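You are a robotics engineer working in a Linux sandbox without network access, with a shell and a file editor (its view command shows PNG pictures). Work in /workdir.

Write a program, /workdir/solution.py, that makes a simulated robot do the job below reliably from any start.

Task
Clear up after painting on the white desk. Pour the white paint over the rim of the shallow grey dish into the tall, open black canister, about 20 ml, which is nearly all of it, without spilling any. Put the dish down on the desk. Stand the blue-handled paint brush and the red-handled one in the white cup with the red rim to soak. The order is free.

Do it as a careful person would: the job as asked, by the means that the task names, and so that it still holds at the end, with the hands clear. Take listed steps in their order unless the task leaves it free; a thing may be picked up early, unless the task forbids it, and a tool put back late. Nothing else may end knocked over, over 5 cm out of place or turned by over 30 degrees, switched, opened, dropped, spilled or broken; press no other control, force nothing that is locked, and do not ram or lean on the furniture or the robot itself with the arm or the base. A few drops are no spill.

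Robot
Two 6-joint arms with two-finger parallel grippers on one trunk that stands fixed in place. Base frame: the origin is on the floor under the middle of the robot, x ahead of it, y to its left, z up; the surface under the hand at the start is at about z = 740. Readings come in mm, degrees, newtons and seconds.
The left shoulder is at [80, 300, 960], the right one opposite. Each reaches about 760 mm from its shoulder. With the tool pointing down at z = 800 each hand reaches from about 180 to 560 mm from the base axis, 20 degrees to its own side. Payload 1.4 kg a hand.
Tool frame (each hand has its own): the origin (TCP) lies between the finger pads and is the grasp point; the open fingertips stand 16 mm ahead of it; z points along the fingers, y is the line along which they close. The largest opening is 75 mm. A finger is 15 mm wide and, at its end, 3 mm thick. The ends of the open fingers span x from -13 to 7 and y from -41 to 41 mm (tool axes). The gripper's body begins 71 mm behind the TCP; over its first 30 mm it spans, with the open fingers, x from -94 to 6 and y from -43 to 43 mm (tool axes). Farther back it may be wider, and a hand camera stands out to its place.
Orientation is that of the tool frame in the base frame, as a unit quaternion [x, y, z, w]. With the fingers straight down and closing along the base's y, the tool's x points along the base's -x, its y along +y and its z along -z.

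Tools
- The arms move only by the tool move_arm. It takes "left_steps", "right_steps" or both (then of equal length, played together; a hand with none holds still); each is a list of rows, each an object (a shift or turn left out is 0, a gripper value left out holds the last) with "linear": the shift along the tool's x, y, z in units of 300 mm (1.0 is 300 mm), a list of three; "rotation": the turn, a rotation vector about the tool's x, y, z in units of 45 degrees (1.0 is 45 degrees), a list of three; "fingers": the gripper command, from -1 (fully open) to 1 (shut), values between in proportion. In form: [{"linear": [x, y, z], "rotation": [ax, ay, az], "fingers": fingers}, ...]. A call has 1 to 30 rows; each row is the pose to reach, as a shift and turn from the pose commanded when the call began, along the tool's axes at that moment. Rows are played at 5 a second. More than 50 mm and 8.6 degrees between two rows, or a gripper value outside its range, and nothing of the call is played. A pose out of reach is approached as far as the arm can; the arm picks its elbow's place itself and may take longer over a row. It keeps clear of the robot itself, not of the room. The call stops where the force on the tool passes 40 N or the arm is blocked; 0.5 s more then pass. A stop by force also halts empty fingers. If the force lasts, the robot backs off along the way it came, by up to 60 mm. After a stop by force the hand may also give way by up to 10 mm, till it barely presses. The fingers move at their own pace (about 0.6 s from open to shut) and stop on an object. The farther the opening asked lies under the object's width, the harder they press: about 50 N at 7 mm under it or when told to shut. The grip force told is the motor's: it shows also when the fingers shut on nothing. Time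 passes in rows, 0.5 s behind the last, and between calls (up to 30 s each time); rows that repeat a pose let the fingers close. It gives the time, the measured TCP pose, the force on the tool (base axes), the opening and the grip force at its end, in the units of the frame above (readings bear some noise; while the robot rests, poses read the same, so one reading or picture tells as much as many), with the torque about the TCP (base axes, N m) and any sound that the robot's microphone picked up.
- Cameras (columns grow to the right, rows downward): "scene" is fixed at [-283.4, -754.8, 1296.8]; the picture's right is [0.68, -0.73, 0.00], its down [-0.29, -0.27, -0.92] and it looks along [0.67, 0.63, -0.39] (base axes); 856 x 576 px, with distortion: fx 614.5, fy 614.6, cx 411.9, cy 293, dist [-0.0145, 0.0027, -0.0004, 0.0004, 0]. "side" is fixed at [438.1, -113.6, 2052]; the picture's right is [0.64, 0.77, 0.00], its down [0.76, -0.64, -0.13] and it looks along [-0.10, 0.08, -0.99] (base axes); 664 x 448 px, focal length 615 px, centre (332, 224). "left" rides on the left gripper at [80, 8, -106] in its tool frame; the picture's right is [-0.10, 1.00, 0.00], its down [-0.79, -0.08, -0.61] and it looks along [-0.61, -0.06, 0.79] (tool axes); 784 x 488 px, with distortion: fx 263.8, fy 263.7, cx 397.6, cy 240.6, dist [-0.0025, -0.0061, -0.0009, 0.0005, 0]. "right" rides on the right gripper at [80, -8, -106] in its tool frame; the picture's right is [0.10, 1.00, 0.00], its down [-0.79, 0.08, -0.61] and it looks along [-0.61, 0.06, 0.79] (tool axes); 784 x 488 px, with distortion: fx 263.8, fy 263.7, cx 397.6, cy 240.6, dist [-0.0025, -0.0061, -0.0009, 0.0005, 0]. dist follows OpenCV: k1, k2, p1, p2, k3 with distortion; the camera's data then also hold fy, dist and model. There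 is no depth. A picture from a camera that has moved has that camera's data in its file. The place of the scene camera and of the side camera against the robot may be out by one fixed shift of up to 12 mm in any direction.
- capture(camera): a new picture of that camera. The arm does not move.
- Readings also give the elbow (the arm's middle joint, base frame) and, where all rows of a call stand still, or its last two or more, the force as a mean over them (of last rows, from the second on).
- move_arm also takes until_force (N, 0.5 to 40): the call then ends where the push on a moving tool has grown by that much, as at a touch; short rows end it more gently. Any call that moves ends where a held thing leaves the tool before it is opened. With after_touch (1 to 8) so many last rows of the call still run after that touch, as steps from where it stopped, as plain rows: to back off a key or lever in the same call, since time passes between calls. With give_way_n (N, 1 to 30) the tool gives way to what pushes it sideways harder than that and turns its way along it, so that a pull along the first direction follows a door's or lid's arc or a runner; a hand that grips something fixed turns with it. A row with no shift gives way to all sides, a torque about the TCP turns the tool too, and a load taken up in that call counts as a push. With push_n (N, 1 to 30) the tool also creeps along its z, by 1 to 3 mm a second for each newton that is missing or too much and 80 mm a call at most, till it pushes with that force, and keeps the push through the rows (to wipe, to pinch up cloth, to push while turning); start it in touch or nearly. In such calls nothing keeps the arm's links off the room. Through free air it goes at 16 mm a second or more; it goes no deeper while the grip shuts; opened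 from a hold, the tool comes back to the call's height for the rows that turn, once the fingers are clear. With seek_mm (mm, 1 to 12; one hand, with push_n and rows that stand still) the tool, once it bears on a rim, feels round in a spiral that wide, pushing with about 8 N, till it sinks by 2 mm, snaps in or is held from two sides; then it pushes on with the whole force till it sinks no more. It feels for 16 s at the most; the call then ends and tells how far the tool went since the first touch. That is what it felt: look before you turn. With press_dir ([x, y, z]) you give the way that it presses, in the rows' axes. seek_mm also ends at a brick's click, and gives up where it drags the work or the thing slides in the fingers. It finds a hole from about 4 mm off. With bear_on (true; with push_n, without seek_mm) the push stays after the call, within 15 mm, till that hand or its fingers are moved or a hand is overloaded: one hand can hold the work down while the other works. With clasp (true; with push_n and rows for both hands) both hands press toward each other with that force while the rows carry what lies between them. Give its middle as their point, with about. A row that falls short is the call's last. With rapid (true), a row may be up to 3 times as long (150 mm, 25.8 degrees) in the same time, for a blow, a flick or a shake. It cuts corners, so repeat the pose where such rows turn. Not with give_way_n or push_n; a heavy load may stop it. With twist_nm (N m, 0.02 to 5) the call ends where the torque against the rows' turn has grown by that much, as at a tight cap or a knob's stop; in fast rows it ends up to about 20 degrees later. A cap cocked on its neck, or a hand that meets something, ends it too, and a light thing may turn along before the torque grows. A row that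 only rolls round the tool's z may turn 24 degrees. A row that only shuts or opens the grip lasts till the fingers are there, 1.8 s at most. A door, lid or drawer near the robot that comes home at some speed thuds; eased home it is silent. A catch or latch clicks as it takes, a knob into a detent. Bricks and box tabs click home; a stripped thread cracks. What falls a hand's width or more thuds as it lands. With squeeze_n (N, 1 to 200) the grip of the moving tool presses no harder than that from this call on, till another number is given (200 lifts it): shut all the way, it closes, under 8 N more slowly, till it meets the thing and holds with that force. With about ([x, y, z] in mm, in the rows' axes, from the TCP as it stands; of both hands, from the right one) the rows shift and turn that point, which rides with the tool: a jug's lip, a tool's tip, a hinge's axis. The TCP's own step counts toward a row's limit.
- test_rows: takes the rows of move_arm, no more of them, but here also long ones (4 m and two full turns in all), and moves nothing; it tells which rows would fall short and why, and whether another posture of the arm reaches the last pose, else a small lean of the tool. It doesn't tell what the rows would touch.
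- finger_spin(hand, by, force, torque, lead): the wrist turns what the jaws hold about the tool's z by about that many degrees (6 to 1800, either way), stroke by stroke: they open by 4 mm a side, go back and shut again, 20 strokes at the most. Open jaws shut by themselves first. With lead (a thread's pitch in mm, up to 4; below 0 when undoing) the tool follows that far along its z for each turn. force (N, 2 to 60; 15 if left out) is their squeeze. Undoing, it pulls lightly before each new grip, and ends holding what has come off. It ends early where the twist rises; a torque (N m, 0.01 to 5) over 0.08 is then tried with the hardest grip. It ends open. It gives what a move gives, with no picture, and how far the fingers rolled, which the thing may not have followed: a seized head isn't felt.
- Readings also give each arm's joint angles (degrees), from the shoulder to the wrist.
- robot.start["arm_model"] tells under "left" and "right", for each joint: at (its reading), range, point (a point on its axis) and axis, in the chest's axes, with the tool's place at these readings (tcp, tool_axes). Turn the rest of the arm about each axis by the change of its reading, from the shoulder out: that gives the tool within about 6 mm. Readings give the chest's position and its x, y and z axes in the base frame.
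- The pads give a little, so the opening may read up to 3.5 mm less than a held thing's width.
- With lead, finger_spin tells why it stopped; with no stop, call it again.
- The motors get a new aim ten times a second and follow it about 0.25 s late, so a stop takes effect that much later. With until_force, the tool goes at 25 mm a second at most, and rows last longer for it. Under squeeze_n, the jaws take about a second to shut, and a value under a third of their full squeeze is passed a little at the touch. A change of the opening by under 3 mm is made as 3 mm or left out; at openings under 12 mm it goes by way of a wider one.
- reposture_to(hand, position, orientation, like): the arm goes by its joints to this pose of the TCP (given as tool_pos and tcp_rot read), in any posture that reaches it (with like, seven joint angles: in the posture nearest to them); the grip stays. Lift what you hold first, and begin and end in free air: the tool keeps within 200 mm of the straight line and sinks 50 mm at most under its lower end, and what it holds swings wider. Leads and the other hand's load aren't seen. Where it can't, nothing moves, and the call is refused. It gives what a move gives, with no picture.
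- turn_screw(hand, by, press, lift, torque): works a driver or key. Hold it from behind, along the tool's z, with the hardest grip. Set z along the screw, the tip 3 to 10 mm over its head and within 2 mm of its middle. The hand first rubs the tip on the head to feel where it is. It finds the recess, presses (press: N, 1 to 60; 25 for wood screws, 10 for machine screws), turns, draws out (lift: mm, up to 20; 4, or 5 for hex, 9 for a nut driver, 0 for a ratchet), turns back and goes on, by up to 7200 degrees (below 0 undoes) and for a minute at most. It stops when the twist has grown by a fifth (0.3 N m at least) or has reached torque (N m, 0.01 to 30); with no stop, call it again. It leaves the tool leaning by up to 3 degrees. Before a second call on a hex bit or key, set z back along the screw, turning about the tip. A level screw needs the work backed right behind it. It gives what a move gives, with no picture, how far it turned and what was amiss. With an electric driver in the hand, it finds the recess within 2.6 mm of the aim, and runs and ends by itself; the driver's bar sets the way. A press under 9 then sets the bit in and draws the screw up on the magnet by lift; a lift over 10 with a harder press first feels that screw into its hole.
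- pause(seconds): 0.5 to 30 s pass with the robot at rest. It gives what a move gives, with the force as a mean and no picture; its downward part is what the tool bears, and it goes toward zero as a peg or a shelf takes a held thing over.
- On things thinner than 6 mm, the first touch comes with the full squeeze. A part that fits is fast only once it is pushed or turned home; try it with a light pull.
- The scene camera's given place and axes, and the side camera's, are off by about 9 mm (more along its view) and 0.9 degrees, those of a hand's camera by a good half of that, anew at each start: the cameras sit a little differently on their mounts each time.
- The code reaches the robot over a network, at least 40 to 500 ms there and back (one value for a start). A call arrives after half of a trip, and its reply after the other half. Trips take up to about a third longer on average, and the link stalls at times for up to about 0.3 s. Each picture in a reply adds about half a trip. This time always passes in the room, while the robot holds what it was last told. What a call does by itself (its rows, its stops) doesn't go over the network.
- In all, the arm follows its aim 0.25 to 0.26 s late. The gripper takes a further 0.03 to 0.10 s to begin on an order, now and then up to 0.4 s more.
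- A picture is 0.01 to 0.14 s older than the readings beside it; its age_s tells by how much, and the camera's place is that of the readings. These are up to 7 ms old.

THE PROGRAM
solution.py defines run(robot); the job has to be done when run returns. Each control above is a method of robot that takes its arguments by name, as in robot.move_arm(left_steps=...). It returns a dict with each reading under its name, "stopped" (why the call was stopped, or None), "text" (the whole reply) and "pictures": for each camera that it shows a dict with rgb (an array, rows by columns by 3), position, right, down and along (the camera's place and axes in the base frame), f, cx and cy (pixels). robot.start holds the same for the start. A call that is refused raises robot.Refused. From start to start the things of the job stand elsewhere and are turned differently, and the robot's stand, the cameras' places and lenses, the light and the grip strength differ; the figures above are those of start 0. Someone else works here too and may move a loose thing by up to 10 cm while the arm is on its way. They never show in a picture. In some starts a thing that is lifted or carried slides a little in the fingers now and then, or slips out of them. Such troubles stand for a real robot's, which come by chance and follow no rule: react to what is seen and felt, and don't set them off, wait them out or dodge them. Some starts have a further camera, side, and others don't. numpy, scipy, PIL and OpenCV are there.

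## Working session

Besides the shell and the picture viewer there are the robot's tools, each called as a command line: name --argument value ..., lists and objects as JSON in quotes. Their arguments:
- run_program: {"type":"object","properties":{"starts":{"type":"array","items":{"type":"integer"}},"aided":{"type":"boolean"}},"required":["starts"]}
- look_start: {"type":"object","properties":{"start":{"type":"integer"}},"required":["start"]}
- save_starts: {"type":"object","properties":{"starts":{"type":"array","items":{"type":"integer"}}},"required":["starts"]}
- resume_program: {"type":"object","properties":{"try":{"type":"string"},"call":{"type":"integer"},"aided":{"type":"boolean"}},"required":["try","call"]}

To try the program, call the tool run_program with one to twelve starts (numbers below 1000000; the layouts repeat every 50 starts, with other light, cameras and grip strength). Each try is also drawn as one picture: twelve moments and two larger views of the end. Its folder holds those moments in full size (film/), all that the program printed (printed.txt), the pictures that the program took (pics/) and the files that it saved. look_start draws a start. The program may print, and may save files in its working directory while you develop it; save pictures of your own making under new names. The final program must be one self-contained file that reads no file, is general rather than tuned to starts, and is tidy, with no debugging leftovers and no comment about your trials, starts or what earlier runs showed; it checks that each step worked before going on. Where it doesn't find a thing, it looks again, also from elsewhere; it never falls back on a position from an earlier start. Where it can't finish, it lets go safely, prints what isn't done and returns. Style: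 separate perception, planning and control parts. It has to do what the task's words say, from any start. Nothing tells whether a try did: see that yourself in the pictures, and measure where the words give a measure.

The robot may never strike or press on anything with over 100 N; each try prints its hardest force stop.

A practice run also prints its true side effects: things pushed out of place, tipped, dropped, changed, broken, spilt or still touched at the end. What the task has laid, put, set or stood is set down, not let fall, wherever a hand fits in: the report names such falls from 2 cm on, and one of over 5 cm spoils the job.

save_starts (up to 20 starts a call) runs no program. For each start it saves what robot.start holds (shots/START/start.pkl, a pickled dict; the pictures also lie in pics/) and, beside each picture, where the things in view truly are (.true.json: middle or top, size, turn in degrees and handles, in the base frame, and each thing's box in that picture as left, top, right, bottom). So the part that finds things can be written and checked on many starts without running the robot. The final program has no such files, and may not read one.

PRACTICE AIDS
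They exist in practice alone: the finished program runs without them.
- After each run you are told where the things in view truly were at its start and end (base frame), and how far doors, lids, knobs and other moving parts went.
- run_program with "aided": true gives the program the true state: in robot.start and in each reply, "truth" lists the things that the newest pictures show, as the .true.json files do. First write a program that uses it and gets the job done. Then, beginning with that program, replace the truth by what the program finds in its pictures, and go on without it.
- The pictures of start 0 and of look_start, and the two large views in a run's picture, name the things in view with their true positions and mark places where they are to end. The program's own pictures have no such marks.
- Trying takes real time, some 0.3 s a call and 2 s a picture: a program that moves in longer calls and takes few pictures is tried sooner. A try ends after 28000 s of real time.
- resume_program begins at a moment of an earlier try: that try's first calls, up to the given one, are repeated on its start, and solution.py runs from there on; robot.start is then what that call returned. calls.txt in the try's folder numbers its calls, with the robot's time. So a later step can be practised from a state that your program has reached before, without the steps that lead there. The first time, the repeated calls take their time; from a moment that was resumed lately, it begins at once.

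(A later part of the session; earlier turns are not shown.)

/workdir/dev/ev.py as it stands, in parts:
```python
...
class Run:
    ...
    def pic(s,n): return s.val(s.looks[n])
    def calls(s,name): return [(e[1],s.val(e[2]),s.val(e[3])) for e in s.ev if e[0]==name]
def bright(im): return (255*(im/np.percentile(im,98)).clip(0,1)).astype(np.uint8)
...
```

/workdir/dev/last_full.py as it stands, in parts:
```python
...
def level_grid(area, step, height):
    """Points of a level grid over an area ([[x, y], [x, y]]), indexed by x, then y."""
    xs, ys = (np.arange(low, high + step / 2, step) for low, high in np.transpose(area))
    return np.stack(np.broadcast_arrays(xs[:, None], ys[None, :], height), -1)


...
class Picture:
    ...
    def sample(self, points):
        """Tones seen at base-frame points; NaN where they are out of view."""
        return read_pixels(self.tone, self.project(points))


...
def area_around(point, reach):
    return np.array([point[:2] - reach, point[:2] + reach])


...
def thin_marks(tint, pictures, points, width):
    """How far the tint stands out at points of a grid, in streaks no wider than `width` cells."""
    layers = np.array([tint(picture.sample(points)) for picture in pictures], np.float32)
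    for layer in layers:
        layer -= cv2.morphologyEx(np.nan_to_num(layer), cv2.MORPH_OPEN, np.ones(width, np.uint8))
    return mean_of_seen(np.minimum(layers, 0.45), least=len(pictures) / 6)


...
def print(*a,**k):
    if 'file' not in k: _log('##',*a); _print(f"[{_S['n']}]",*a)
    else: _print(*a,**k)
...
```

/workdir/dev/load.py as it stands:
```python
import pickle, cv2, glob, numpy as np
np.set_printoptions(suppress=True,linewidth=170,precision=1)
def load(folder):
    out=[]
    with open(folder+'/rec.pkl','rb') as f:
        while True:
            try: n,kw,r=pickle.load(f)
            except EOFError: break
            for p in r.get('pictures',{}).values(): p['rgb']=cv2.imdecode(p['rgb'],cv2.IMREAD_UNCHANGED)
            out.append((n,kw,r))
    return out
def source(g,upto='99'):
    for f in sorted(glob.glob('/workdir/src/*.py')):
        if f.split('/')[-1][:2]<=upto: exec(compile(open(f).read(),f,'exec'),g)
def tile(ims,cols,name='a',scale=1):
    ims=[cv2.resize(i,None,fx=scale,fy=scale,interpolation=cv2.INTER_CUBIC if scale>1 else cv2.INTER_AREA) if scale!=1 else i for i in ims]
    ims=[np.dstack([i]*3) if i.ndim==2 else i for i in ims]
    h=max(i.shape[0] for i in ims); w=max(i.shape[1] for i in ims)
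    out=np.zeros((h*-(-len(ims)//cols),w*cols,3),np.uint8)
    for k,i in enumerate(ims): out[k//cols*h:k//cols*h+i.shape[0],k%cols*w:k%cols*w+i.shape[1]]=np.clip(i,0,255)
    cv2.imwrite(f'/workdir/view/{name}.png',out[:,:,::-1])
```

run_program --starts '[0,1,2,3,5,40]'

```text
start 0: the program ran to its end; ended at 285 s after 165 calls; force stops 0; side effects: none; picture: runs/011_start0/film.png
truly, at the start (base frame, mm): mixing dish middle [469.0, 10.0, 748.0], turned 83.0 degrees; canister middle [492.0, 192.0, 820.0], turned -5.0 degrees; white hobby desk top [460.0, 0.0, 740.0], turned -180.0 degrees; paint brush middle [401.0, -219.0, 743.0], turned 180.0 degrees; rinsing cup middle [605.0, -23.0, 783.0], turned -111.0 degrees; paint brush middle [481.0, -239.0, 743.0], turned -180.0 degrees; canister lid middle [380.0, 270.0, 751.0], turned -180.0 degrees; paper sheet middle [400.0, 458.0, 862.0], its own corners [[581.0, 475.0, 862.0], [324.0, 623.0, 861.0], [219.0, 441.0, 859.0], [476.0, 294.0, 851.0]], 100% lying open; shoe box lid middle [454.0, 474.0, 861.0], turned to -0.0 degrees (shut 0.0, open 125.0); bag clip middle [537.0, -390.0, 749.0], turned 165.0 degrees; shoe box middle [454.0, 474.0, 799.0], turned -180.0 degrees; bag clip jaw middle [535.0, -402.0, 749.0], turned to -0.0 degrees (shut 0.0, open 32.0); soda bottle middle [495.0, -515.0, 852.0], turned -165.0 degrees; lid middle [495.0, -515.0, 959.0], turned -165.0 degrees; glue cap middle [606.0, -150.0, 928.0], turned -162.0 degrees; paper note middle [614.0, -337.0, 741.0], its own corners [[657.0, -292.0, 740.0], [558.0, -309.0, 740.0], [571.0, -383.0, 740.0], [670.0, -365.0, 740.0]], 100% lying open
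truly, at the end (base frame, mm): mixing dish middle [467.0, 8.0, 748.0], turned 80.0 degrees; canister middle [492.0, 192.0, 820.0], turned -5.0 degrees; white hobby desk top [460.0, 0.0, 740.0], turned -180.0 degrees; paint brush middle [602.0, 2.0, 817.0], turned 167.0 degrees; rinsing cup middle [605.0, -23.0, 783.0], turned -111.0 degrees; paint brush middle [619.0, -44.0, 817.0], turned 145.0 degrees; paper sheet middle [400.0, 458.0, 862.0], its own corners [[581.0, 475.0, 862.0], [324.0, 623.0, 861.0], [219.0, 441.0, 859.0], [476.0, 294.0, 851.0]], 100% lying open; shoe box lid middle [454.0, 474.0, 861.0], turned to -0.0 degrees (shut 0.0, open 125.0); lid middle [495.0, -515.0, 959.0], turned -165.0 degrees; canister lid middle [380.0, 270.0, 751.0], turned -180.0 degrees; shoe box middle [454.0, 474.0, 799.0], turned -180.0 degrees; soda bottle middle [495.0, -515.0, 852.0], turned -165.0 degrees; glue cap middle [606.0, -150.0, 928.0], turned -162.0 degrees; bag clip middle [537.0, -390.0, 749.0], turned 165.0 degrees; bag clip jaw middle [535.0, -402.0, 749.0], turned to -0.0 degrees (shut 0.0, open 32.0); glue bottle middle [606.0, -150.0, 826.0], turned -162.0 degrees
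truly, parts that move: shoe box lid turns from 0 (shut) to 125 (open) degrees: -0 at the start, -0 to -0 on the way, -0 at the end; bag clip jaw turns from 0 (shut) to 32 (open) degrees: -0 at the start, -0 to -0 on the way, -0 at the end; printer power switch turns from 0 (shut) to 44 (open) degrees: -0 at the start, -0 to -0 on the way, -0 at the end
calls 165 t 284.5 cpu 27

start 1: the program ran to its end; ended at 330 s after 181 calls; force stops 0; side effects: none; picture: runs/011_start1/film.png
truly, at the start (base frame, mm): mixing dish middle [420.0, 16.0, 748.0], turned 114.0 degrees; canister middle [604.0, 228.0, 820.0], turned -55.0 degrees; white hobby desk top [510.0, 0.0, 740.0], turned -180.0 degrees; paint brush middle [451.0, -219.0, 743.0], turned 180.0 degrees; rinsing cup middle [590.0, 90.0, 783.0], turned -23.0 degrees; paint brush middle [531.0, -239.0, 743.0], turned -180.0 degrees; canister lid middle [430.0, 270.0, 751.0], turned -180.0 degrees; paper sheet middle [450.0, 458.0, 862.0], its own corners [[631.0, 475.0, 862.0], [374.0, 623.0, 861.0], [269.0, 441.0, 859.0], [526.0, 294.0, 851.0]], 100% lying open; shoe box lid middle [504.0, 474.0, 861.0], turned to -0.0 degrees (shut 0.0, open 125.0); shoe box middle [504.0, 474.0, 799.0], turned -180.0 degrees; bag clip middle [587.0, -390.0, 749.0], turned 165.0 degrees; bag clip jaw middle [585.0, -402.0, 749.0], turned to -0.0 degrees (shut 0.0, open 32.0); soda bottle middle [545.0, -515.0, 852.0], turned -165.0 degrees; lid middle [545.0, -515.0, 959.0], turned -165.0 degrees; glue cap middle [656.0, -150.0, 928.0], turned -162.0 degrees; paper note middle [664.0, -337.0, 741.0], its own corners [[707.0, -292.0, 740.0], [608.0, -309.0, 740.0], [621.0, -383.0, 740.0], [720.0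, -365.0, 740.0]], 100% lying open
truly, at the end (base frame, mm): mixing dish middle [423.0, 12.0, 748.0], turned 113.0 degrees; canister middle [604.0, 228.0, 820.0], turned -55.0 degrees; white hobby desk top [510.0, 0.0, 740.0], turned -180.0 degrees; paint brush middle [573.0, 108.0, 817.0], turned 152.0 degrees; rinsing cup middle [590.0, 90.0, 783.0], turned -23.0 degrees; paint brush middle [608.0, 72.0, 817.0], turned 134.0 degrees; paper sheet middle [450.0, 458.0, 862.0], its own corners [[631.0, 475.0, 862.0], [374.0, 623.0, 861.0], [269.0, 441.0, 859.0], [526.0, 294.0, 851.0]], 100% lying open; shoe box lid middle [504.0, 474.0, 861.0], turned to -0.0 degrees (shut 0.0, open 125.0); lid middle [545.0, -515.0, 959.0], turned -165.0 degrees; canister lid middle [430.0, 270.0, 751.0], turned -180.0 degrees; shoe box middle [504.0, 474.0, 799.0], turned -180.0 degrees; soda bottle middle [545.0, -515.0, 852.0], turned -165.0 degrees; bag clip middle [587.0, -390.0, 749.0], turned 165.0 degrees; bag clip jaw middle [585.0, -402.0, 749.0], turned to -0.0 degrees (shut 0.0, open 32.0); glue cap middle [656.0, -150.0, 928.0], turned -162.0 degrees; glue bottle middle [656.0, -150.0, 826.0], turned -162.0 degrees
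truly, parts that move: shoe box lid turns from 0 (shut) to 125 (open) degrees: -0 at the start, -0 to -0 on the way, -0 at the end; bag clip jaw turns from 0 (shut) to 32 (open) degrees: -0 at the start, -0 to -0 on the way, -0 at the end; printer nozzle heat knob turns from 0 (shut) to 280 (open) degrees: 0 at the start, 0 to 0 on the way, 0 at the end
[101] standing the blue brush in the cup: the blue brush isn't where it was
calls 181 t 329.9 cpu 30

start 2: the program ran to its end; ended at 343 s after 195 calls; force stops 0; side effects: none; picture: runs/011_start2/film.png
truly, at the start (base frame, mm): mixing dish middle [446.0, 36.0, 748.0], turned 157.0 degrees; canister middle [640.0, 215.0, 820.0], turned -43.0 degrees; white hobby desk top [510.0, 0.0, 740.0], turned -180.0 degrees; paint brush middle [451.0, -219.0, 743.0], turned 180.0 degrees; rinsing cup middle [574.0, -48.0, 783.0], turned -74.0 degrees; paint brush middle [531.0, -239.0, 743.0], turned -180.0 degrees; canister lid middle [430.0, 270.0, 751.0], turned -180.0 degrees; paper sheet middle [450.0, 458.0, 862.0], its own corners [[631.0, 475.0, 862.0], [374.0, 623.0, 861.0], [269.0, 441.0, 859.0], [526.0, 294.0, 851.0]], 100% lying open; shoe box lid middle [504.0, 474.0, 861.0], turned to -0.0 degrees (shut 0.0, open 125.0); shoe box middle [504.0, 474.0, 799.0], turned -180.0 degrees; bag clip middle [587.0, -390.0, 749.0], turned 165.0 degrees; bag clip jaw middle [585.0, -402.0, 749.0], turned to -0.0 degrees (shut 0.0, open 32.0); soda bottle middle [545.0, -515.0, 852.0], turned -165.0 degrees; lid middle [545.0, -515.0, 959.0], turned -165.0 degrees; glue cap middle [656.0, -150.0, 928.0], turned -162.0 degrees; paper note middle [664.0, -337.0, 741.0], its own corners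 [[707.0, -292.0, 740.0], [608.0, -309.0, 740.0], [621.0, -383.0, 740.0], [720.0, -365.0, 740.0]], 100% lying open
truly, at the end (base frame, mm): mixing dish middle [446.0, 32.0, 748.0], turned 158.0 degrees; canister middle [640.0, 215.0, 820.0], turned -43.0 degrees; white hobby desk top [510.0, 0.0, 740.0], turned -180.0 degrees; paint brush middle [595.0, -36.0, 817.0], turned 143.0 degrees; rinsing cup middle [574.0, -48.0, 783.0], turned -74.0 degrees; paint brush middle [553.0, -62.0, 818.0], turned -68.0 degrees; paper sheet middle [450.0, 458.0, 862.0], its own corners [[631.0, 475.0, 862.0], [374.0, 623.0, 861.0], [269.0, 441.0, 859.0], [526.0, 294.0, 851.0]], 100% lying open; shoe box lid middle [504.0, 474.0, 861.0], turned to -0.0 degrees (shut 0.0, open 125.0); lid middle [545.0, -515.0, 959.0], turned -165.0 degrees; canister lid middle [430.0, 270.0, 751.0], turned -180.0 degrees; shoe box middle [504.0, 474.0, 799.0], turned -180.0 degrees; soda bottle middle [545.0, -515.0, 852.0], turned -165.0 degrees; bag clip jaw middle [585.0, -402.0, 749.0], turned to -0.0 degrees (shut 0.0, open 32.0); bag clip middle [587.0, -390.0, 749.0], turned 165.0 degrees; glue cap middle [656.0, -150.0, 928.0], turned -162.0 degrees; glue bottle middle [656.0, -150.0, 826.0], turned -162.0 degrees
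truly, parts that move: shoe box lid turns from 0 (shut) to 125 (open) degrees: -0 at the start, -0 to -0 on the way, -0 at the end; bag clip jaw turns from 0 (shut) to 32 (open) degrees: -0 at the start, -0 to -0 on the way, -0 at the end; printer nozzle heat knob turns from 0 (shut) to 280 (open) degrees: 0 at the start, 0 to 0 on the way, 0 at the end
[147] standing the red brush in the cup: the fingers missed the red brush
calls 195 t 342.6 cpu 29

start 3: the program ran to its end; ended at 429 s after 227 calls; force stops 0; side effects: none; picture: runs/011_start3/film.png
truly, at the start (base frame, mm): mixing dish middle [499.0, 45.0, 748.0], turned -108.0 degrees; canister middle [603.0, 209.0, 820.0], turned 128.0 degrees; white hobby desk top [510.0, 0.0, 740.0], turned -180.0 degrees; paint brush middle [451.0, -219.0, 743.0], turned 180.0 degrees; rinsing cup middle [627.0, 25.0, 783.0], turned -69.0 degrees; paint brush middle [531.0, -239.0, 743.0], turned -180.0 degrees; canister lid middle [430.0, 270.0, 751.0], turned -180.0 degrees; paper sheet middle [450.0, 458.0, 862.0], its own corners [[631.0, 475.0, 862.0], [374.0, 623.0, 861.0], [269.0, 441.0, 859.0], [526.0, 294.0, 851.0]], 100% lying open; shoe box lid middle [504.0, 474.0, 861.0], turned to -0.0 degrees (shut 0.0, open 125.0); shoe box middle [504.0, 474.0, 799.0], turned -180.0 degrees; bag clip middle [587.0, -390.0, 749.0], turned 165.0 degrees; bag clip jaw middle [585.0, -402.0, 749.0], turned to -0.0 degrees (shut 0.0, open 32.0); soda bottle middle [545.0, -515.0, 852.0], turned -165.0 degrees; lid middle [545.0, -515.0, 959.0], turned -165.0 degrees; glue cap middle [656.0, -150.0, 928.0], turned -162.0 degrees; paper note middle [664.0, -337.0, 741.0], its own corners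 [[707.0, -292.0, 740.0], [608.0, -309.0, 740.0], [621.0, -383.0, 740.0], [720.0, -365.0, 740.0]], 100% lying open
truly, at the end (base frame, mm): mixing dish middle [496.0, 41.0, 748.0], turned -111.0 degrees; canister middle [603.0, 209.0, 820.0], turned 128.0 degrees; white hobby desk top [510.0, 0.0, 740.0], turned -180.0 degrees; paint brush middle [451.0, -219.0, 743.0], turned 180.0 degrees; rinsing cup middle [627.0, 25.0, 783.0], turned -69.0 degrees; paint brush middle [531.0, -239.0, 743.0], turned -180.0 degrees; paper sheet middle [450.0, 458.0, 862.0], its own corners [[631.0, 475.0, 862.0], [374.0, 623.0, 861.0], [269.0, 441.0, 859.0], [526.0, 294.0, 851.0]], 100% lying open; shoe box lid middle [504.0, 474.0, 861.0], turned to -0.0 degrees (shut 0.0, open 125.0); lid middle [545.0, -515.0, 959.0], turned -165.0 degrees; canister lid middle [430.0, 270.0, 751.0], turned -180.0 degrees; shoe box middle [504.0, 474.0, 799.0], turned -180.0 degrees; soda bottle middle [545.0, -515.0, 852.0], turned -165.0 degrees; bag clip jaw middle [585.0, -402.0, 749.0], turned to -0.0 degrees (shut 0.0, open 32.0); bag clip middle [587.0, -390.0, 749.0], turned 165.0 degrees; glue cap middle [656.0, -150.0, 928.0], turned -162.0 degrees; glue bottle middle [656.0, -150.0, 826.0], turned -162.0 degrees
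truly, parts that move: shoe box lid turns from 0 (shut) to 125 (open) degrees: -0 at the start, -0 to -0 on the way, -0 at the end; bag clip jaw turns from 0 (shut) to 32 (open) degrees: -0 at the start, -0 to -0 on the way, -0 at the end; printer nozzle heat knob turns from 0 (shut) to 280 (open) degrees: 0 at the start, 0 to 0 on the way, 0 at the end; printer power switch turns from 0 (shut) to 44 (open) degrees: -0 at the start, -0 to -0 on the way, -0 at the end
[98] standing the blue brush in the cup: the blue brush isn't where it was
[113] standing the blue brush in the cup: the blue brush isn't where it was
[128] standing the blue brush in the cup: the blue brush isn't where it was
[143] standing the blue brush in the cup: the blue brush isn't where it was
[158] standing the blue brush in the cup: the blue brush isn't where it was
[159] Not done: standing the blue brush in the cup (the blue brush isn't where it was).
[164] standing the red brush in the cup: the red brush isn't where it was
[179] standing the red brush in the cup: the red brush isn't where it was
[194] standing the red brush in the cup: the red brush isn't where it was
[209] standing the red brush in the cup: the red brush isn't where it was
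[224] standing the red brush in the cup: the red brush isn't where it was
[225] Not done: standing the red brush in the cup (the red brush isn't where it was).
calls 227 t 429.3 cpu 43

start 5: the program ran to its end; ended at 393 s after 217 calls; force stops 0; side effects: none; picture: runs/011_start5/film.png
truly, at the start (base frame, mm): mixing dish middle [489.0, 53.0, 748.0], turned 64.0 degrees; canister middle [700.0, 185.0, 820.0], turned -158.0 degrees; white hobby desk top [560.0, 0.0, 740.0], turned -180.0 degrees; paint brush middle [501.0, -219.0, 743.0], turned 180.0 degrees; rinsing cup middle [627.0, -4.0, 783.0], turned -88.0 degrees; paint brush middle [581.0, -239.0, 743.0], turned -180.0 degrees; canister lid middle [480.0, 270.0, 751.0], turned -180.0 degrees; paper sheet middle [500.0, 458.0, 862.0], its own corners [[681.0, 475.0, 862.0], [424.0, 623.0, 861.0], [319.0, 441.0, 859.0], [576.0, 294.0, 851.0]], 100% lying open; shoe box lid middle [554.0, 474.0, 861.0], turned to -0.0 degrees (shut 0.0, open 125.0); shoe box middle [554.0, 474.0, 799.0], turned -180.0 degrees; bag clip middle [637.0, -390.0, 749.0], turned 165.0 degrees; bag clip jaw middle [635.0, -402.0, 749.0], turned to -0.0 degrees (shut 0.0, open 32.0); soda bottle middle [595.0, -515.0, 852.0], turned -165.0 degrees; lid middle [595.0, -515.0, 959.0], turned -165.0 degrees; glue cap middle [706.0, -150.0, 928.0], turned -162.0 degrees; paper note middle [714.0, -337.0, 741.0], its own corners [[757.0, -292.0, 740.0], [658.0, -309.0, 740.0], [671.0, -383.0, 740.0], [770.0, -365.0, 740.0]], 100% lying open
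truly, at the end (base frame, mm): mixing dish middle [487.0, 51.0, 748.0], turned 58.0 degrees; canister middle [700.0, 185.0, 820.0], turned -158.0 degrees; white hobby desk top [560.0, 0.0, 740.0], turned -180.0 degrees; paint brush middle [501.0, -219.0, 743.0], turned 180.0 degrees; rinsing cup middle [627.0, -4.0, 783.0], turned -88.0 degrees; paint brush middle [625.0, 21.0, 817.0], turned 113.0 degrees; paper sheet middle [500.0, 458.0, 862.0], its own corners [[681.0, 475.0, 862.0], [424.0, 623.0, 861.0], [319.0, 441.0, 859.0], [576.0, 294.0, 851.0]], 100% lying open; shoe box lid middle [554.0, 474.0, 861.0], turned to -0.0 degrees (shut 0.0, open 125.0); canister lid middle [480.0, 270.0, 751.0], turned -180.0 degrees; lid middle [595.0, -515.0, 959.0], turned -165.0 degrees; shoe box middle [554.0, 474.0, 799.0], turned -180.0 degrees; soda bottle middle [595.0, -515.0, 852.0], turned -165.0 degrees; bag clip jaw middle [635.0, -402.0, 749.0], turned to -0.0 degrees (shut 0.0, open 32.0); bag clip middle [637.0, -390.0, 749.0], turned 165.0 degrees; glue cap middle [706.0, -150.0, 928.0], turned -162.0 degrees
truly, parts that move: shoe box lid turns from 0 (shut) to 125 (open) degrees: -0 at the start, -0 to -0 on the way, -0 at the end; bag clip jaw turns from 0 (shut) to 32 (open) degrees: -0 at the start, -0 to -0 on the way, -0 at the end; printer nozzle heat knob turns from 0 (shut) to 280 (open) degrees: 0 at the start, 0 to 0 on the way, 0 at the end; printer power switch turns from 0 (shut) to 44 (open) degrees: -0 at the start, -0 to -0 on the way, -0 at the end
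[103] standing the blue brush in the cup: the blue brush isn't where it was
[118] standing the blue brush in the cup: the blue brush isn't where it was
[133] standing the blue brush in the cup: the blue brush isn't where it was
[148] standing the blue brush in the cup: the blue brush isn't where it was
[163] standing the blue brush in the cup: the blue brush isn't where it was
[164] Not done: standing the blue brush in the cup (the blue brush isn't where it was).
[169] standing the red brush in the cup: the red brush isn't where it was
calls 217 t 392.9 cpu 37

start 40: the program ran to its end; ended at 422 s after 217 calls; force stops 0; side effects: spilled 5 ml or g; spilled 5 ml, and the words allow no drop; something was spilt; picture: runs/011_start40/film.png
truly, at the start (base frame, mm): mixing dish middle [558.0, 34.0, 748.0], turned -79.0 degrees; canister middle [534.0, 159.0, 820.0], turned 0.0 degrees; white hobby desk top [610.0, 0.0, 740.0], turned -180.0 degrees; paint brush middle [551.0, -219.0, 743.0], turned 180.0 degrees; rinsing cup middle [734.0, 46.0, 783.0], turned 105.0 degrees; paint brush middle [631.0, -239.0, 743.0], turned -180.0 degrees; canister lid middle [530.0, 270.0, 751.0], turned -180.0 degrees; paper sheet middle [550.0, 458.0, 862.0], its own corners [[731.0, 475.0, 862.0], [474.0, 623.0, 861.0], [369.0, 441.0, 859.0], [626.0, 294.0, 851.0]], 100% lying open; shoe box lid middle [604.0, 474.0, 861.0], turned to -0.0 degrees (shut 0.0, open 125.0); shoe box middle [604.0, 474.0, 799.0], turned -180.0 degrees; soda bottle middle [645.0, -515.0, 852.0], turned -165.0 degrees; bag clip middle [687.0, -390.0, 749.0], turned 165.0 degrees; bag clip jaw middle [685.0, -402.0, 749.0], turned to -0.0 degrees (shut 0.0, open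 32.0); lid middle [645.0, -515.0, 959.0], turned -165.0 degrees; glue cap middle [756.0, -150.0, 928.0], turned -162.0 degrees; glue bottle middle [756.0, -150.0, 826.0], turned -162.0 degrees
truly, at the end (base frame, mm): mixing dish middle [484.0, -26.0, 748.0], turned -61.0 degrees; canister middle [534.0, 159.0, 820.0], turned 0.0 degrees; white hobby desk top [610.0, 0.0, 740.0], turned -180.0 degrees; paint brush middle [710.0, 56.0, 818.0], turned 150.0 degrees; rinsing cup middle [734.0, 46.0, 783.0], turned 105.0 degrees; paint brush middle [738.0, 21.0, 818.0], turned 99.0 degrees; paper sheet middle [550.0, 458.0, 862.0], its own corners [[731.0, 475.0, 862.0], [474.0, 623.0, 861.0], [369.0, 441.0, 859.0], [626.0, 294.0, 851.0]], 100% lying open; canister lid middle [530.0, 270.0, 751.0], turned -180.0 degrees; shoe box lid middle [604.0, 474.0, 861.0], turned to -0.0 degrees (shut 0.0, open 125.0); lid middle [645.0, -515.0, 959.0], turned -165.0 degrees; shoe box middle [604.0, 474.0, 799.0], turned -180.0 degrees; soda bottle middle [645.0, -515.0, 852.0], turned -165.0 degrees; bag clip jaw middle [685.0, -402.0, 749.0], turned to -0.0 degrees (shut 0.0, open 32.0); bag clip middle [687.0, -390.0, 749.0], turned 165.0 degrees
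truly, parts that move: shoe box lid turns from 0 (shut) to 125 (open) degrees: -0 at the start, -0 to -0 on the way, -0 at the end; bag clip jaw turns from 0 (shut) to 32 (open) degrees: -0 at the start, -0 to -0 on the way, -0 at the end
[54] pouring the paint and putting the dish down: the left arm was stopped (stopped in row 14 (left hand): the held thing left the tool; the commanded pose is now the measured one)
[58] pouring the paint and putting the dish down: the dish has been moved
[168] standing the red brush in the cup: the fingers missed the red brush
calls 217 t 421.7 cpu 32
```

```bash
cd /workdir && awk -F'[][ ]' '$2>=37 && $2<=75' runs/011_start40/log.txt | grep -v 'None' | cut -c1-230; cat > dev/t13.py <<'EOF'
from ev import *
r=Run(sys.argv[1]); a,b=int(sys.argv[2]),int(sys.argv[3]); h=sys.argv[4]
for i in range(a,b):
    n,kw,x=r.L[i]
    if n=='move_arm' and h+'_steps' in kw: print(i,round(x['time'],1),len(kw[h+'_steps']),x[h+'_tool_pos'],x[h+'_width'],x[h+'_finger_force'],x[h+'_force'],x['stopped'] or '',{k:v for k,v in x.items() if 'sound' in k or 'heard' in k})
ims=[bright(r.pic(n).rgb[::-1,::-1]) for n in r.looks if a<=n<b][:9]
tile(ims,3,scale=.66)
EOF
rm -f view/*.png; cd dev; python3 t13.py 011_start40 44 62 left
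```

```text
[37 76s] fingers left 20.0 -> 20.6 0.0 at [ 350.8  341.2 1026.6] lead [ 0.8 -0.4 -0.8]
[41 84s] calibrate -> 3685 
[41 84s] find_vessel dish [P41] -> [558.4  31.8 740. ] 
[46 92s] find_vessel dish [P46] -> [559.4  30.7 740. ] 
[51 100s] fingers left 0 -> 3.1 58.1 at [526.8  -4.5 763.1] lead [-0.9 -0.2 -3.9]
[53 103s] find_held_dish P53 T([ -2.4 -48.   23.1] [  2. 150.   7.]) -> T([ -2.1 -48.4  23.3] [ -2. 149.   8.]) 
[54 108s] !! {'stopped': 'stopped in row 14 (left hand): the held thing left the tool; the commanded pose is now the measured one'}
[54 108s] ## pouring the paint and putting the dish down: the left arm was stopped (stopped in row 14 (left hand): the held thing left the tool; the commanded pose is now the measured one)
[55 109s] fingers left 20.0 -> 19.9 0.0 at [519.7   1.5 898.4] lead [-0.1 -0.2  0. ]
[55 109s] plan_dish_pick -> [47.10,T([ -2.9 -48.3  24. ] [  2. 150.   7.]),T([559.4  30.7 740. ] [  0.   0. -38.])] 
[55 109s] plan_dish_pick -> [22.64,T([ -5.7 -48.2  22.9] [  2. 135.   6.]),T([559.4  30.7 740. ] [ 0.  0. 34.])] 
[56 111s] fingers left 20.0 -> 19.9 0.0 at [519.7   1.5 898.4] lead [-0.1 -0.2  0. ]
[58 113s] find_vessel dish [P58] -> [481. -25. 740.] 
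[58 113s] calibrate -> 3872 
[58 113s] find_vessel dish [P58] -> [480.8 -25.  740. ] 
[58 113s] ## pouring the paint and putting the dish down: the dish has been moved
[59 117s] fingers left 20.0 -> 19.9 0.0 at [528.9  -5.9 821.6] lead [-1.9  0.5 -2.7]
[59 117s] plan_dish_pick -> [47.50,T([-2.9 48.3 24. ] [ -2. 150.  -7.]),T([480.8 -25.  740. ] [  0.   0. -38.])] 
[59 117s] plan_dish_pick -> [22.45,T([ -5.7 -48.2  22.9] [  2. 135.   6.]),T([480.8 -25.  740. ] [ 0.  0. 33.])] 
[60 119s] fingers left 20.0 -> 19.9 0.0 at [529.2  -5.6 821.8] lead [-2.2  0.2 -2.9]
[62 120s] calibrate -> 4071 
[62 120s] find_vessel dish [P62] -> [483.6 -25.3 740. ] 
[65 126s] find_vessel dish [P65] -> [483.  -24.5 740. ] 
[70 133s] fingers left 0 -> 2.1 58.3 at [510.8  13.2 762.9] lead [-1.5  1.9 -2.5]
[72 136s] find_held_dish P72 T([-2.  47.  22.9] [ -2. 150.  -7.]) -> T([-1.2 49.4 22.2] [ -3. 149. -13.]) 
[75 148s] find_held_dish P75 T([-1.2 49.4 22.2] [ -3. 149. -13.]) -> T([-1.7 49.7 21.6] [ -4. 149. -14.]) 
44 90.5 2 [523.5, -0.3, 780.6] 20.6 0.1 [-8.9, 7.5, 1.9]  {}
45 91.7 2 [524.8, -1.8, 783.4] 20.6 0.1 [0.3, 0.6, 1.1]  {}
47 94.2 5 [524.4, -2.1, 770.8] 20.6 0.0 [-1.7, 0.4, 1.6]  {}
48 95.6 3 [524.0, -1.1, 764.5] 20.6 0.0 [-1.0, 0.0, 1.9]  {}
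49 96.8 2 [523.9, -1.2, 764.0] 20.6 0.0 [-4.3, 4.6, 1.1]  {}
50 98.1 2 [524.7, -1.9, 764.9] 20.6 0.1 [-4.4, 3.7, 0.2]  {}
51 99.8 3 [525.1, -1.6, 764.9] 3.1 58.1 [-4.2, 3.2, 0.8]  {}
52 102.6 10 [519.1, 2.6, 782.8] 3.1 57.9 [2.6, -2.2, -3.5]  {}
54 107.7 17 [518.6, 3.7, 899.8] 0.0 44.9 [0.4, 1.0, -0.5] stopped in row 14 (left hand): the held thing left the tool; the commanded pose is now the measured one {}
55 109.3 3 [518.7, 3.9, 899.8] 19.9 0.0 [-1.1, 0.7, -0.4]  {}
56 111.3 3 [518.7, 3.9, 899.8] 19.9 0.0 [-0.4, 0.1, 0.0]  {}
57 113.2 5 [529.5, -3.7, 827.8] 19.9 0.0 [-0.1, -0.6, 0.8]  {}
59 116.6 3 [527.4, -3.1, 823.1] 19.9 0.0 [-6.1, 3.6, 0.0]  {}
60 118.6 3 [527.7, -2.8, 823.3] 19.9 0.0 [-1.6, 0.9, 0.3]  {}
61 120.3 4 [503.1, 18.8, 811.2] 19.9 0.1 [1.0, -1.4, -0.6]  {}
```

View /workdir/view/a.png

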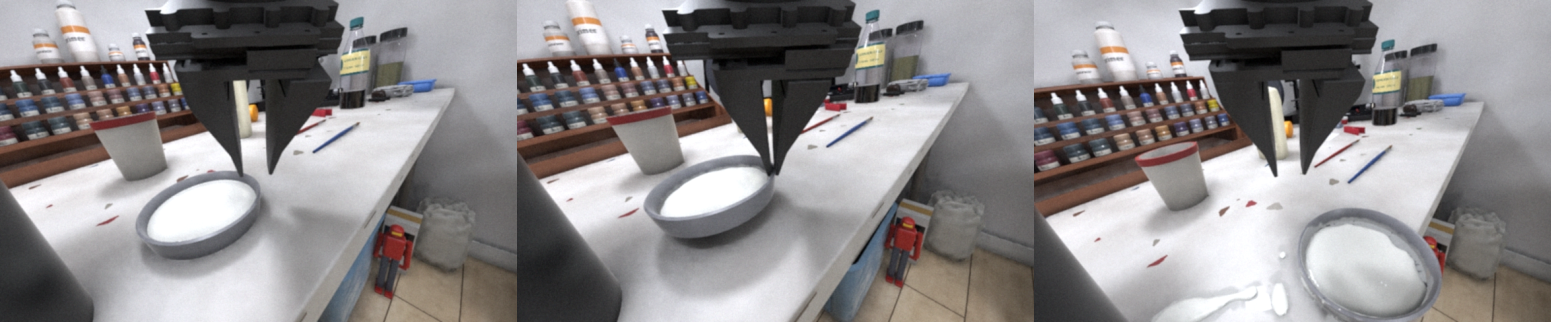

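```bash
cd /workdir && cat > dev/q1.py <<'EOF'
import numpy as np
from scipy.spatial.transform import Rotation
def run(robot):
    R=Rotation.from_quat([0,1,0,0]).as_matrix()
    r=robot.pause(seconds=0.5); R=Rotation.from_quat(r['left_tcp_rot']).as_matrix(); up=R.T@[0,0,1.]
    for i in range(9):
        r=robot.move_arm(left_steps=[{"linear":(up*k*5/300).tolist()} for k in range(1,4)])
        robot.capture(camera='left'); print(round(r['time']),round(r['left_tool_pos'][2]),r['left_width'],r['stopped'] and r['stopped'][:50],end=' | ')
        if r['stopped']: break
EOF
cp dev/q1.py solution.py
```

```text
(no output)
```

resume_program --try "011_start40" --call 53

```text
start 40: the program ran to its end; ended at 117 s after 13 calls; force stops 0; side effects: spilled 3 ml or g; spilled 3 ml, and the words allow no drop; grey dish was dropped, not set down; something was spilt; picture: runs/012_start40/film.png
truly, at the start (base frame, mm): mixing dish middle [558.0, 34.0, 748.0], turned -79.0 degrees; canister middle [534.0, 159.0, 820.0], turned 0.0 degrees; white hobby desk top [610.0, 0.0, 740.0], turned -180.0 degrees; paint brush middle [551.0, -219.0, 743.0], turned 180.0 degrees; rinsing cup middle [734.0, 46.0, 783.0], turned 105.0 degrees; paint brush middle [631.0, -239.0, 743.0], turned -180.0 degrees; canister lid middle [530.0, 270.0, 751.0], turned -180.0 degrees; paper sheet middle [550.0, 458.0, 862.0], its own corners [[731.0, 475.0, 862.0], [474.0, 623.0, 861.0], [369.0, 441.0, 859.0], [626.0, 294.0, 851.0]], 100% lying open; shoe box lid middle [604.0, 474.0, 861.0], turned to -0.0 degrees (shut 0.0, open 125.0); shoe box middle [604.0, 474.0, 799.0], turned -180.0 degrees; soda bottle middle [645.0, -515.0, 852.0], turned -165.0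 degrees; bag clip middle [687.0, -390.0, 749.0], turned 165.0 degrees; bag clip jaw middle [685.0, -402.0, 749.0], turned to -0.0 degrees (shut 0.0, open 32.0); lid middle [645.0, -515.0, 959.0], turned -165.0 degrees; glue cap middle [756.0, -150.0, 928.0], turned -162.0 degrees; glue bottle middle [756.0, -150.0, 826.0], turned -162.0 degrees
truly, at the end (base frame, mm): mixing dish middle [508.0, 2.0, 748.0], turned -50.0 degrees; canister middle [534.0, 159.0, 820.0], turned 0.0 degrees; white hobby desk top [610.0, 0.0, 740.0], turned -180.0 degrees; paint brush middle [551.0, -219.0, 743.0], turned 180.0 degrees; rinsing cup middle [734.0, 46.0, 783.0], turned 105.0 degrees; paint brush middle [631.0, -239.0, 743.0], turned -180.0 degrees; glue cap middle [756.0, -150.0, 928.0], turned -162.0 degrees; glue bottle middle [756.0, -150.0, 826.0], turned -162.0 degrees; canister lid middle [530.0, 270.0, 751.0], turned -180.0 degrees; lid middle [645.0, -515.0, 959.0], turned -165.0 degrees; soda bottle middle [645.0, -515.0, 852.0], turned -165.0 degrees; paper note middle [764.0, -337.0, 741.0], its own corners [[807.0, -292.0, 740.0], [708.0, -309.0, 740.0], [721.0, -383.0, 740.0], [820.0, -365.0, 740.0]], 100% lying open; bag clip jaw middle [685.0, -402.0, 749.0], turned to -0.0 degrees (shut 0.0, open 32.0); bag clip middle [687.0, -390.0, 749.0], turned 165.0 degrees
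truly, parts that move: shoe box lid turns from 0 (shut) to 125 (open) degrees: -0 at the start, -0 to -0 on the way, -0 at the end; bag clip jaw turns from 0 (shut) to 32 (open) degrees: -0 at the start, -0 to -0 on the way, -0 at the end
106 798 3.1 None | 108 813 3.1 None | 110 828 3.1 None | 112 842 3.1 None | 114 857 3.1 None | 116 876 0.0 stopped in row 3 (left hand): the held thing left  |
```

```bash
cd /workdir && ls runs/012_start40/pics runs/012_start40/film | head -40 | tr '\n' ' '; rm -f view/*.png; python3 - <<'EOF'
import sys; sys.path.insert(0,'dev')
from load import *
F=sorted(glob.glob('runs/012_start40/pics/*left.png'))[-6:]
tile([cv2.imread(f)[::-1,::-1,::-1][120:488,100:650] for f in F],3,scale=.8)
EOF
```

```text
runs/012_start40/film: 00_0s.png 01_12s.png 02_19s.png 03_34s.png 04_39s.png 05_54s.png 06_61s.png 07_84s.png 08_90s.png 09_103s.png 10_108s.png 11_117s.png  runs/012_start40/pics: 068_left.json 068_left.png 071_left.json 071_left.png 073_left.json 073_left.png 076_left.json 076_left.png 078_left.json 078_left.png 080_left.json 080_left.png 083_left.json 083_left.png 
```

View /workdir/view/a.png

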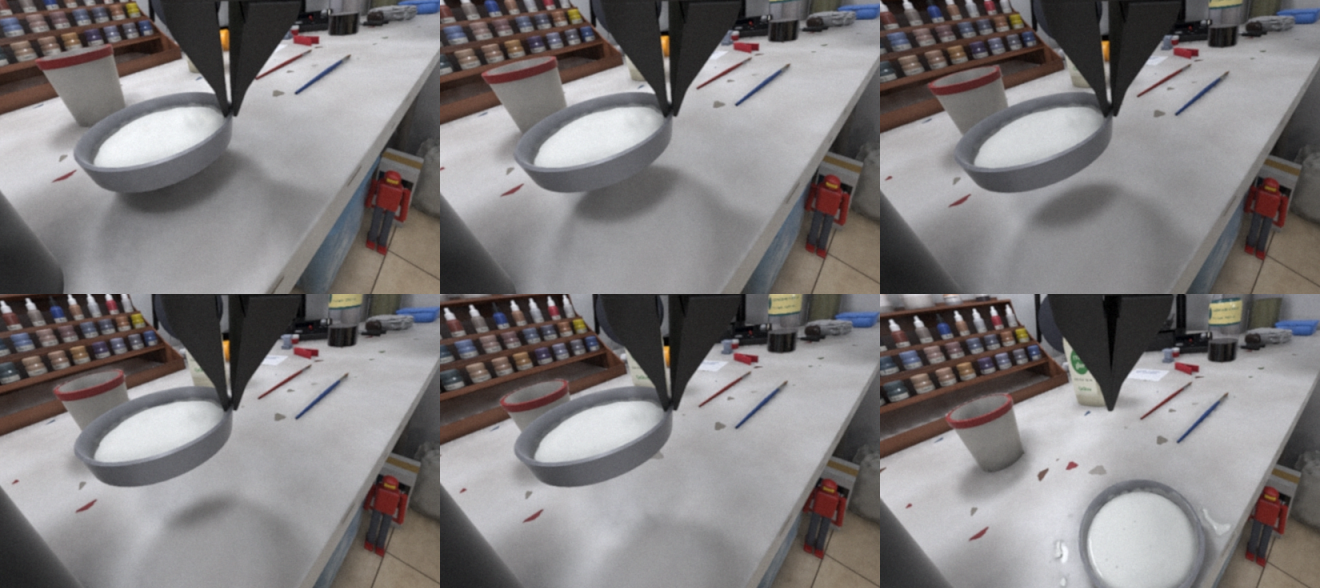

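```bash
cd /workdir && for s in 0 1 2 3 5 40; do echo "== $s"; grep 'find_held_brush\|fingers right 0' runs/011_start$s/log.txt | sed 's/find_held_brush//; s/fingers right 0//' | cut -c1-100; grep find_held_dish runs/011_start$s/log.txt | sed 's/.*-> T//' | awk 'NR==1||NR==2||NR==6{printf "%s ",$0} END{print $0}'; grep paint_left runs/011_start$s/log.txt | sed 's/.*->//' | tr '\n' ' '; echo; done; cat > dev/q2.py <<'EOF'
import numpy as np
from scipy.spatial.transform import Rotation
def run(robot):
    r=robot.pause(seconds=0.5); R=Rotation.from_quat(r['left_tcp_rot']).as_matrix(); up=R.T@[0,0,1.]
    z0=r['left_tool_pos'][2]
    for i in range(4):
        r=robot.move_arm(left_steps=[{"linear":(-up*2.5/300).tolist()}]*2); print(round(r['left_tool_pos'][2]-z0,1),end=' ')
    robot.capture(camera='left')
    r=robot.move_arm(left_steps=[{"fingers":1}]*3); print(round(r['left_tool_pos'][2]-z0,1),end=' ')
    for i in range(7):
        r=robot.move_arm(left_steps=[{"linear":(up*k*5/300).tolist()} for k in range(1,7)])
        robot.capture(camera='left'); print(round(r['time']),round(r['left_tool_pos'][2]),r['left_width'],r['stopped'] and r['stopped'][:50],end=' | ')
        if r['stopped']: break
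EOF
cp dev/q2.py solution.py
```

```text
== 0
[110 188s]  -> 5.1 50.1 at [ 402.6 -181.   755.8] lead [ 1.6 -0.1 -9.8]
[116 202s]  blueness P115 -> B([109.6   0.   65.3] [91.  0. 42.]) 
[143 241s]  -> 5.1 50.5 at [ 484.3 -202.8  755. ] lead [ -0.1  -1.1 -10. ]
[150 260s]  redness P149 -> B([105.3   0.   63. ] [91.  0. 41.]) 
([-5.2 48.7 21.1] [ -5. 150.  -8.])  ([-4.7 49.2 21. ] [ -5. 151.  -9.])  ([-3.4 50.  22.2] [ -3. 151. -11.])  ([-4.  49.6 21.5] [ -4. 151. -12.]) 
 0.67  
== 1
[125 232s]  -> 4.5 55.6 at [ 453.4 -181.2  756.3] lead [ -2.7  -2.1 -10. ]
[132 247s]  blueness P131 -> B([107.4  -0.   65.2] [92.  0. 40.]) 
[159 289s]  -> 4.5 55.8 at [ 531.5 -202.5  755.3] lead [ 0.4 -1.4 -7.2]
[166 305s]  redness P165 -> B([107.7  -0.   64.1] [92.  0. 40.]) 
([-2.3 47.5 20.4] [ -2. 141. -15.])  ([-2.9 48.2 20.6] [ -3. 141. -15.])  ([-1.  49.4 22.3] [  2. 142. -14.])  ([-2.9 49.2 21.2] [ -1. 141. -15.]) 
 0.61  
== 2
[111 197s]  -> 5.0 53.2 at [ 454.5 -178.5  754.9] lead [-0.6 -0.4 -7.1]
[118 211s]  blueness P117 -> B([110.7  -0.   60.6] [92.  0. 40.]) 
[147 254s]  -> 0.0 40.8 at [ 536.1 -201.   758.3] lead [ -5.3  -2.7 -11.4]
[173 301s]  -> 3.9 52.8 at [ 544.6 -199.3  756.4] lead [-1.6  1.2 -9.7]
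[180 318s]  redness P179 -> B([104.8   0.   64.1] [91.  0. 42.]) 
([-2.7 49.3 25. ] [-12. 141.  -9.])  ([-3.4 49.1 24.1] [-15. 141. -10.])  ([-5.8 49.4 24.5] [-18. 140.  -8.])  ([-6.9 48.8 24.1] [-20. 140.  -9.]) 
 0.69  
== 3
([-5.1 48.2 22.4] [ -2. 142. -14.])  ([-4.2 48.7 23.2] [ -1. 142. -15.])  ([-4.9 49.1 23.1] [ -3. 142. -14.])  ([-4.6 49.  23.2] [ -1. 142. -15.]) 
 0.92  
== 5
[192 348s]  -> 4.3 51.0 at [ 584.8 -201.   754.6] lead [-2.8 -2.1 -5.8]
[199 364s]  redness P198 -> B([104.9   0.   65.7] [92.  0. 40.]) 
([-5.4 49.  22.5] [ -8. 135.  -5.])  ([-4.8 49.1 24. ] [-15. 134.  -6.])  ([-6.4 49.5 24.6] [-17. 133.  -6.])  ([-5.2 49.7 24.6] [-15. 133.  -9.]) 
 0.20  
== 40
[131 254s]  -> 5.0 58.1 at [ 548.2 -179.8  754.5] lead [ -3.9   1.7 -10.3]
[138 271s]  blueness P137 -> B([109.2   0.   65.4] [90.  0. 43.]) 
[168 322s]  -> 0.0 44.0 at [ 631.  -198.7  758.1] lead [ -9.    2.8 -17.5]
[194 374s]  -> 4.2 57.6 at [ 622.5 -201.4  754.3] lead [ -7.1   2.  -14.8]
[201 392s]  redness P200 -> B([106.2   0.   62.5] [91.  0. 41.]) 
([ -2.1 -48.4  23.3] [ -2. 149.   8.])  ([-1.2 49.4 22.2] [ -3. 149. -13.])  ([-2.8 49.8 22. ] [ -7. 149. -13.])  ([-2.9 48.6 21. ] [ -7. 149. -14.]) 
 0.85  
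```

resume_program --try "011_start40" --call 50

```text
start 40: the program ran to its end; ended at 120 s after 17 calls; force stops 0; side effects: spilled 2 ml, and the words allow no drop; something was spilt; picture: runs/013_start40/film.png
truly, at the start (base frame, mm): mixing dish middle [558.0, 34.0, 748.0], turned -79.0 degrees; canister middle [534.0, 159.0, 820.0], turned 0.0 degrees; white hobby desk top [610.0, 0.0, 740.0], turned -180.0 degrees; paint brush middle [551.0, -219.0, 743.0], turned 180.0 degrees; rinsing cup middle [734.0, 46.0, 783.0], turned 105.0 degrees; paint brush middle [631.0, -239.0, 743.0], turned -180.0 degrees; canister lid middle [530.0, 270.0, 751.0], turned -180.0 degrees; paper sheet middle [550.0, 458.0, 862.0], its own corners [[731.0, 475.0, 862.0], [474.0, 623.0, 861.0], [369.0, 441.0, 859.0], [626.0, 294.0, 851.0]], 100% lying open; shoe box lid middle [604.0, 474.0, 861.0], turned to -0.0 degrees (shut 0.0, open 125.0); shoe box middle [604.0, 474.0, 799.0], turned -180.0 degrees; soda bottle middle [645.0, -515.0, 852.0], turned -165.0 degrees; bag clip middle [687.0, -390.0, 749.0], turned 165.0 degrees; bag clip jaw middle [685.0, -402.0, 749.0], turned to -0.0 degrees (shut 0.0, open 32.0); lid middle [645.0, -515.0, 959.0], turned -165.0 degrees; glue cap middle [756.0, -150.0, 928.0], turned -162.0 degrees; glue bottle middle [756.0, -150.0, 826.0], turned -162.0 degrees
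truly, at the end (base frame, mm): mixing dish middle [514.0, -17.0, 748.0], turned -88.0 degrees; canister middle [534.0, 159.0, 820.0], turned 0.0 degrees; white hobby desk top [610.0, 0.0, 740.0], turned -180.0 degrees; paint brush middle [551.0, -219.0, 743.0], turned 180.0 degrees; rinsing cup middle [734.0, 46.0, 783.0], turned 105.0 degrees; paint brush middle [631.0, -239.0, 743.0], turned -180.0 degrees; glue cap middle [756.0, -150.0, 928.0], turned -162.0 degrees; glue bottle middle [756.0, -150.0, 826.0], turned -162.0 degrees; canister lid middle [530.0, 270.0, 751.0], turned -180.0 degrees; lid middle [645.0, -515.0, 959.0], turned -165.0 degrees; soda bottle middle [645.0, -515.0, 852.0], turned -165.0 degrees; paper note middle [764.0, -337.0, 741.0], its own corners [[807.0, -292.0, 740.0], [708.0, -309.0, 740.0], [721.0, -383.0, 740.0], [820.0, -365.0, 740.0]], 100% lying open; bag clip jaw middle [685.0, -402.0, 749.0], turned to -0.0 degrees (shut 0.0, open 32.0); bag clip middle [687.0, -390.0, 749.0], turned 165.0 degrees
truly, parts that move: shoe box lid turns from 0 (shut) to 125 (open) degrees: -0 at the start, -0 to -0 on the way, -0 at the end; bag clip jaw turns from 0 (shut) to 32 (open) degrees: -0 at the start, -0 to -0 on the way, -0 at the end
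-0.8 -3.9 -5.9 -6.9 -5.7 109 765 4.0 None | 111 794 4.0 None | 114 824 4.0 None | 116 855 4.0 None | 119 884 0.0 stopped in row 6 (left hand): the held thing left  |
```

```bash
cd /workdir; cat > dev/t14.py <<'EOF'
from ev import *
ims=[]
for pat in('011_start3','011_start5','011_start1'):
    r=Run(pat); C=r.calls('find_brush')
    for n,a,b in [c for c in C if len(c[1][1])==1 and c[2] is None][:1]:
        p=a[1][0]; ims.append(bright(p.rgb)); g=level_grid(area_around(a[3].mean(0),130),1.,743.7); m=thin_marks(a[0],[p],g,(17,17))
        ims.append(np.hstack([cv2.resize(np.nan_to_num(np.dstack([m*500]*3),nan=60),(392,392)),cv2.resize(np.nan_to_num(p.sample(g)*200),(392,392))]))
        print(pat,n,p.eye)
tile(ims,2,scale=.75)
EOF
rm -f view/*.png; cd dev; python3 t14.py; grep -A3 -B3 'fingers right 0 -> 0' ../runs/011_start{2,40}/log.txt | grep 'find_brush\|fingers right 0\|plan_brush' | cut -c1-200
```

```text
011_start3 98 [ 456.2 -208.6  967. ]
011_start5 103 [ 507.7 -209.5  964.8]
011_start1 101 [ 459.9 -205.4  961.8]
../runs/011_start2/log.txt-[138 241s] find_brush redness [P138] -> B([ 537.  -328.   743.7] [   1. -100.   -0.]) 
../runs/011_start2/log.txt:[147 254s] fingers right 0 -> 0.0 40.8 at [ 536.1 -201.   758.3] lead [ -5.3  -2.7 -11.4]
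../runs/011_start40/log.txt-[159 307s] find_brush redness [P159] -> B([ 632.6 -327.   743.7] [   1. -100.   -0.]) 
../runs/011_start40/log.txt:[168 322s] fingers right 0 -> 0.0 44.0 at [ 631.  -198.7  758.1] lead [ -9.    2.8 -17.5]
```

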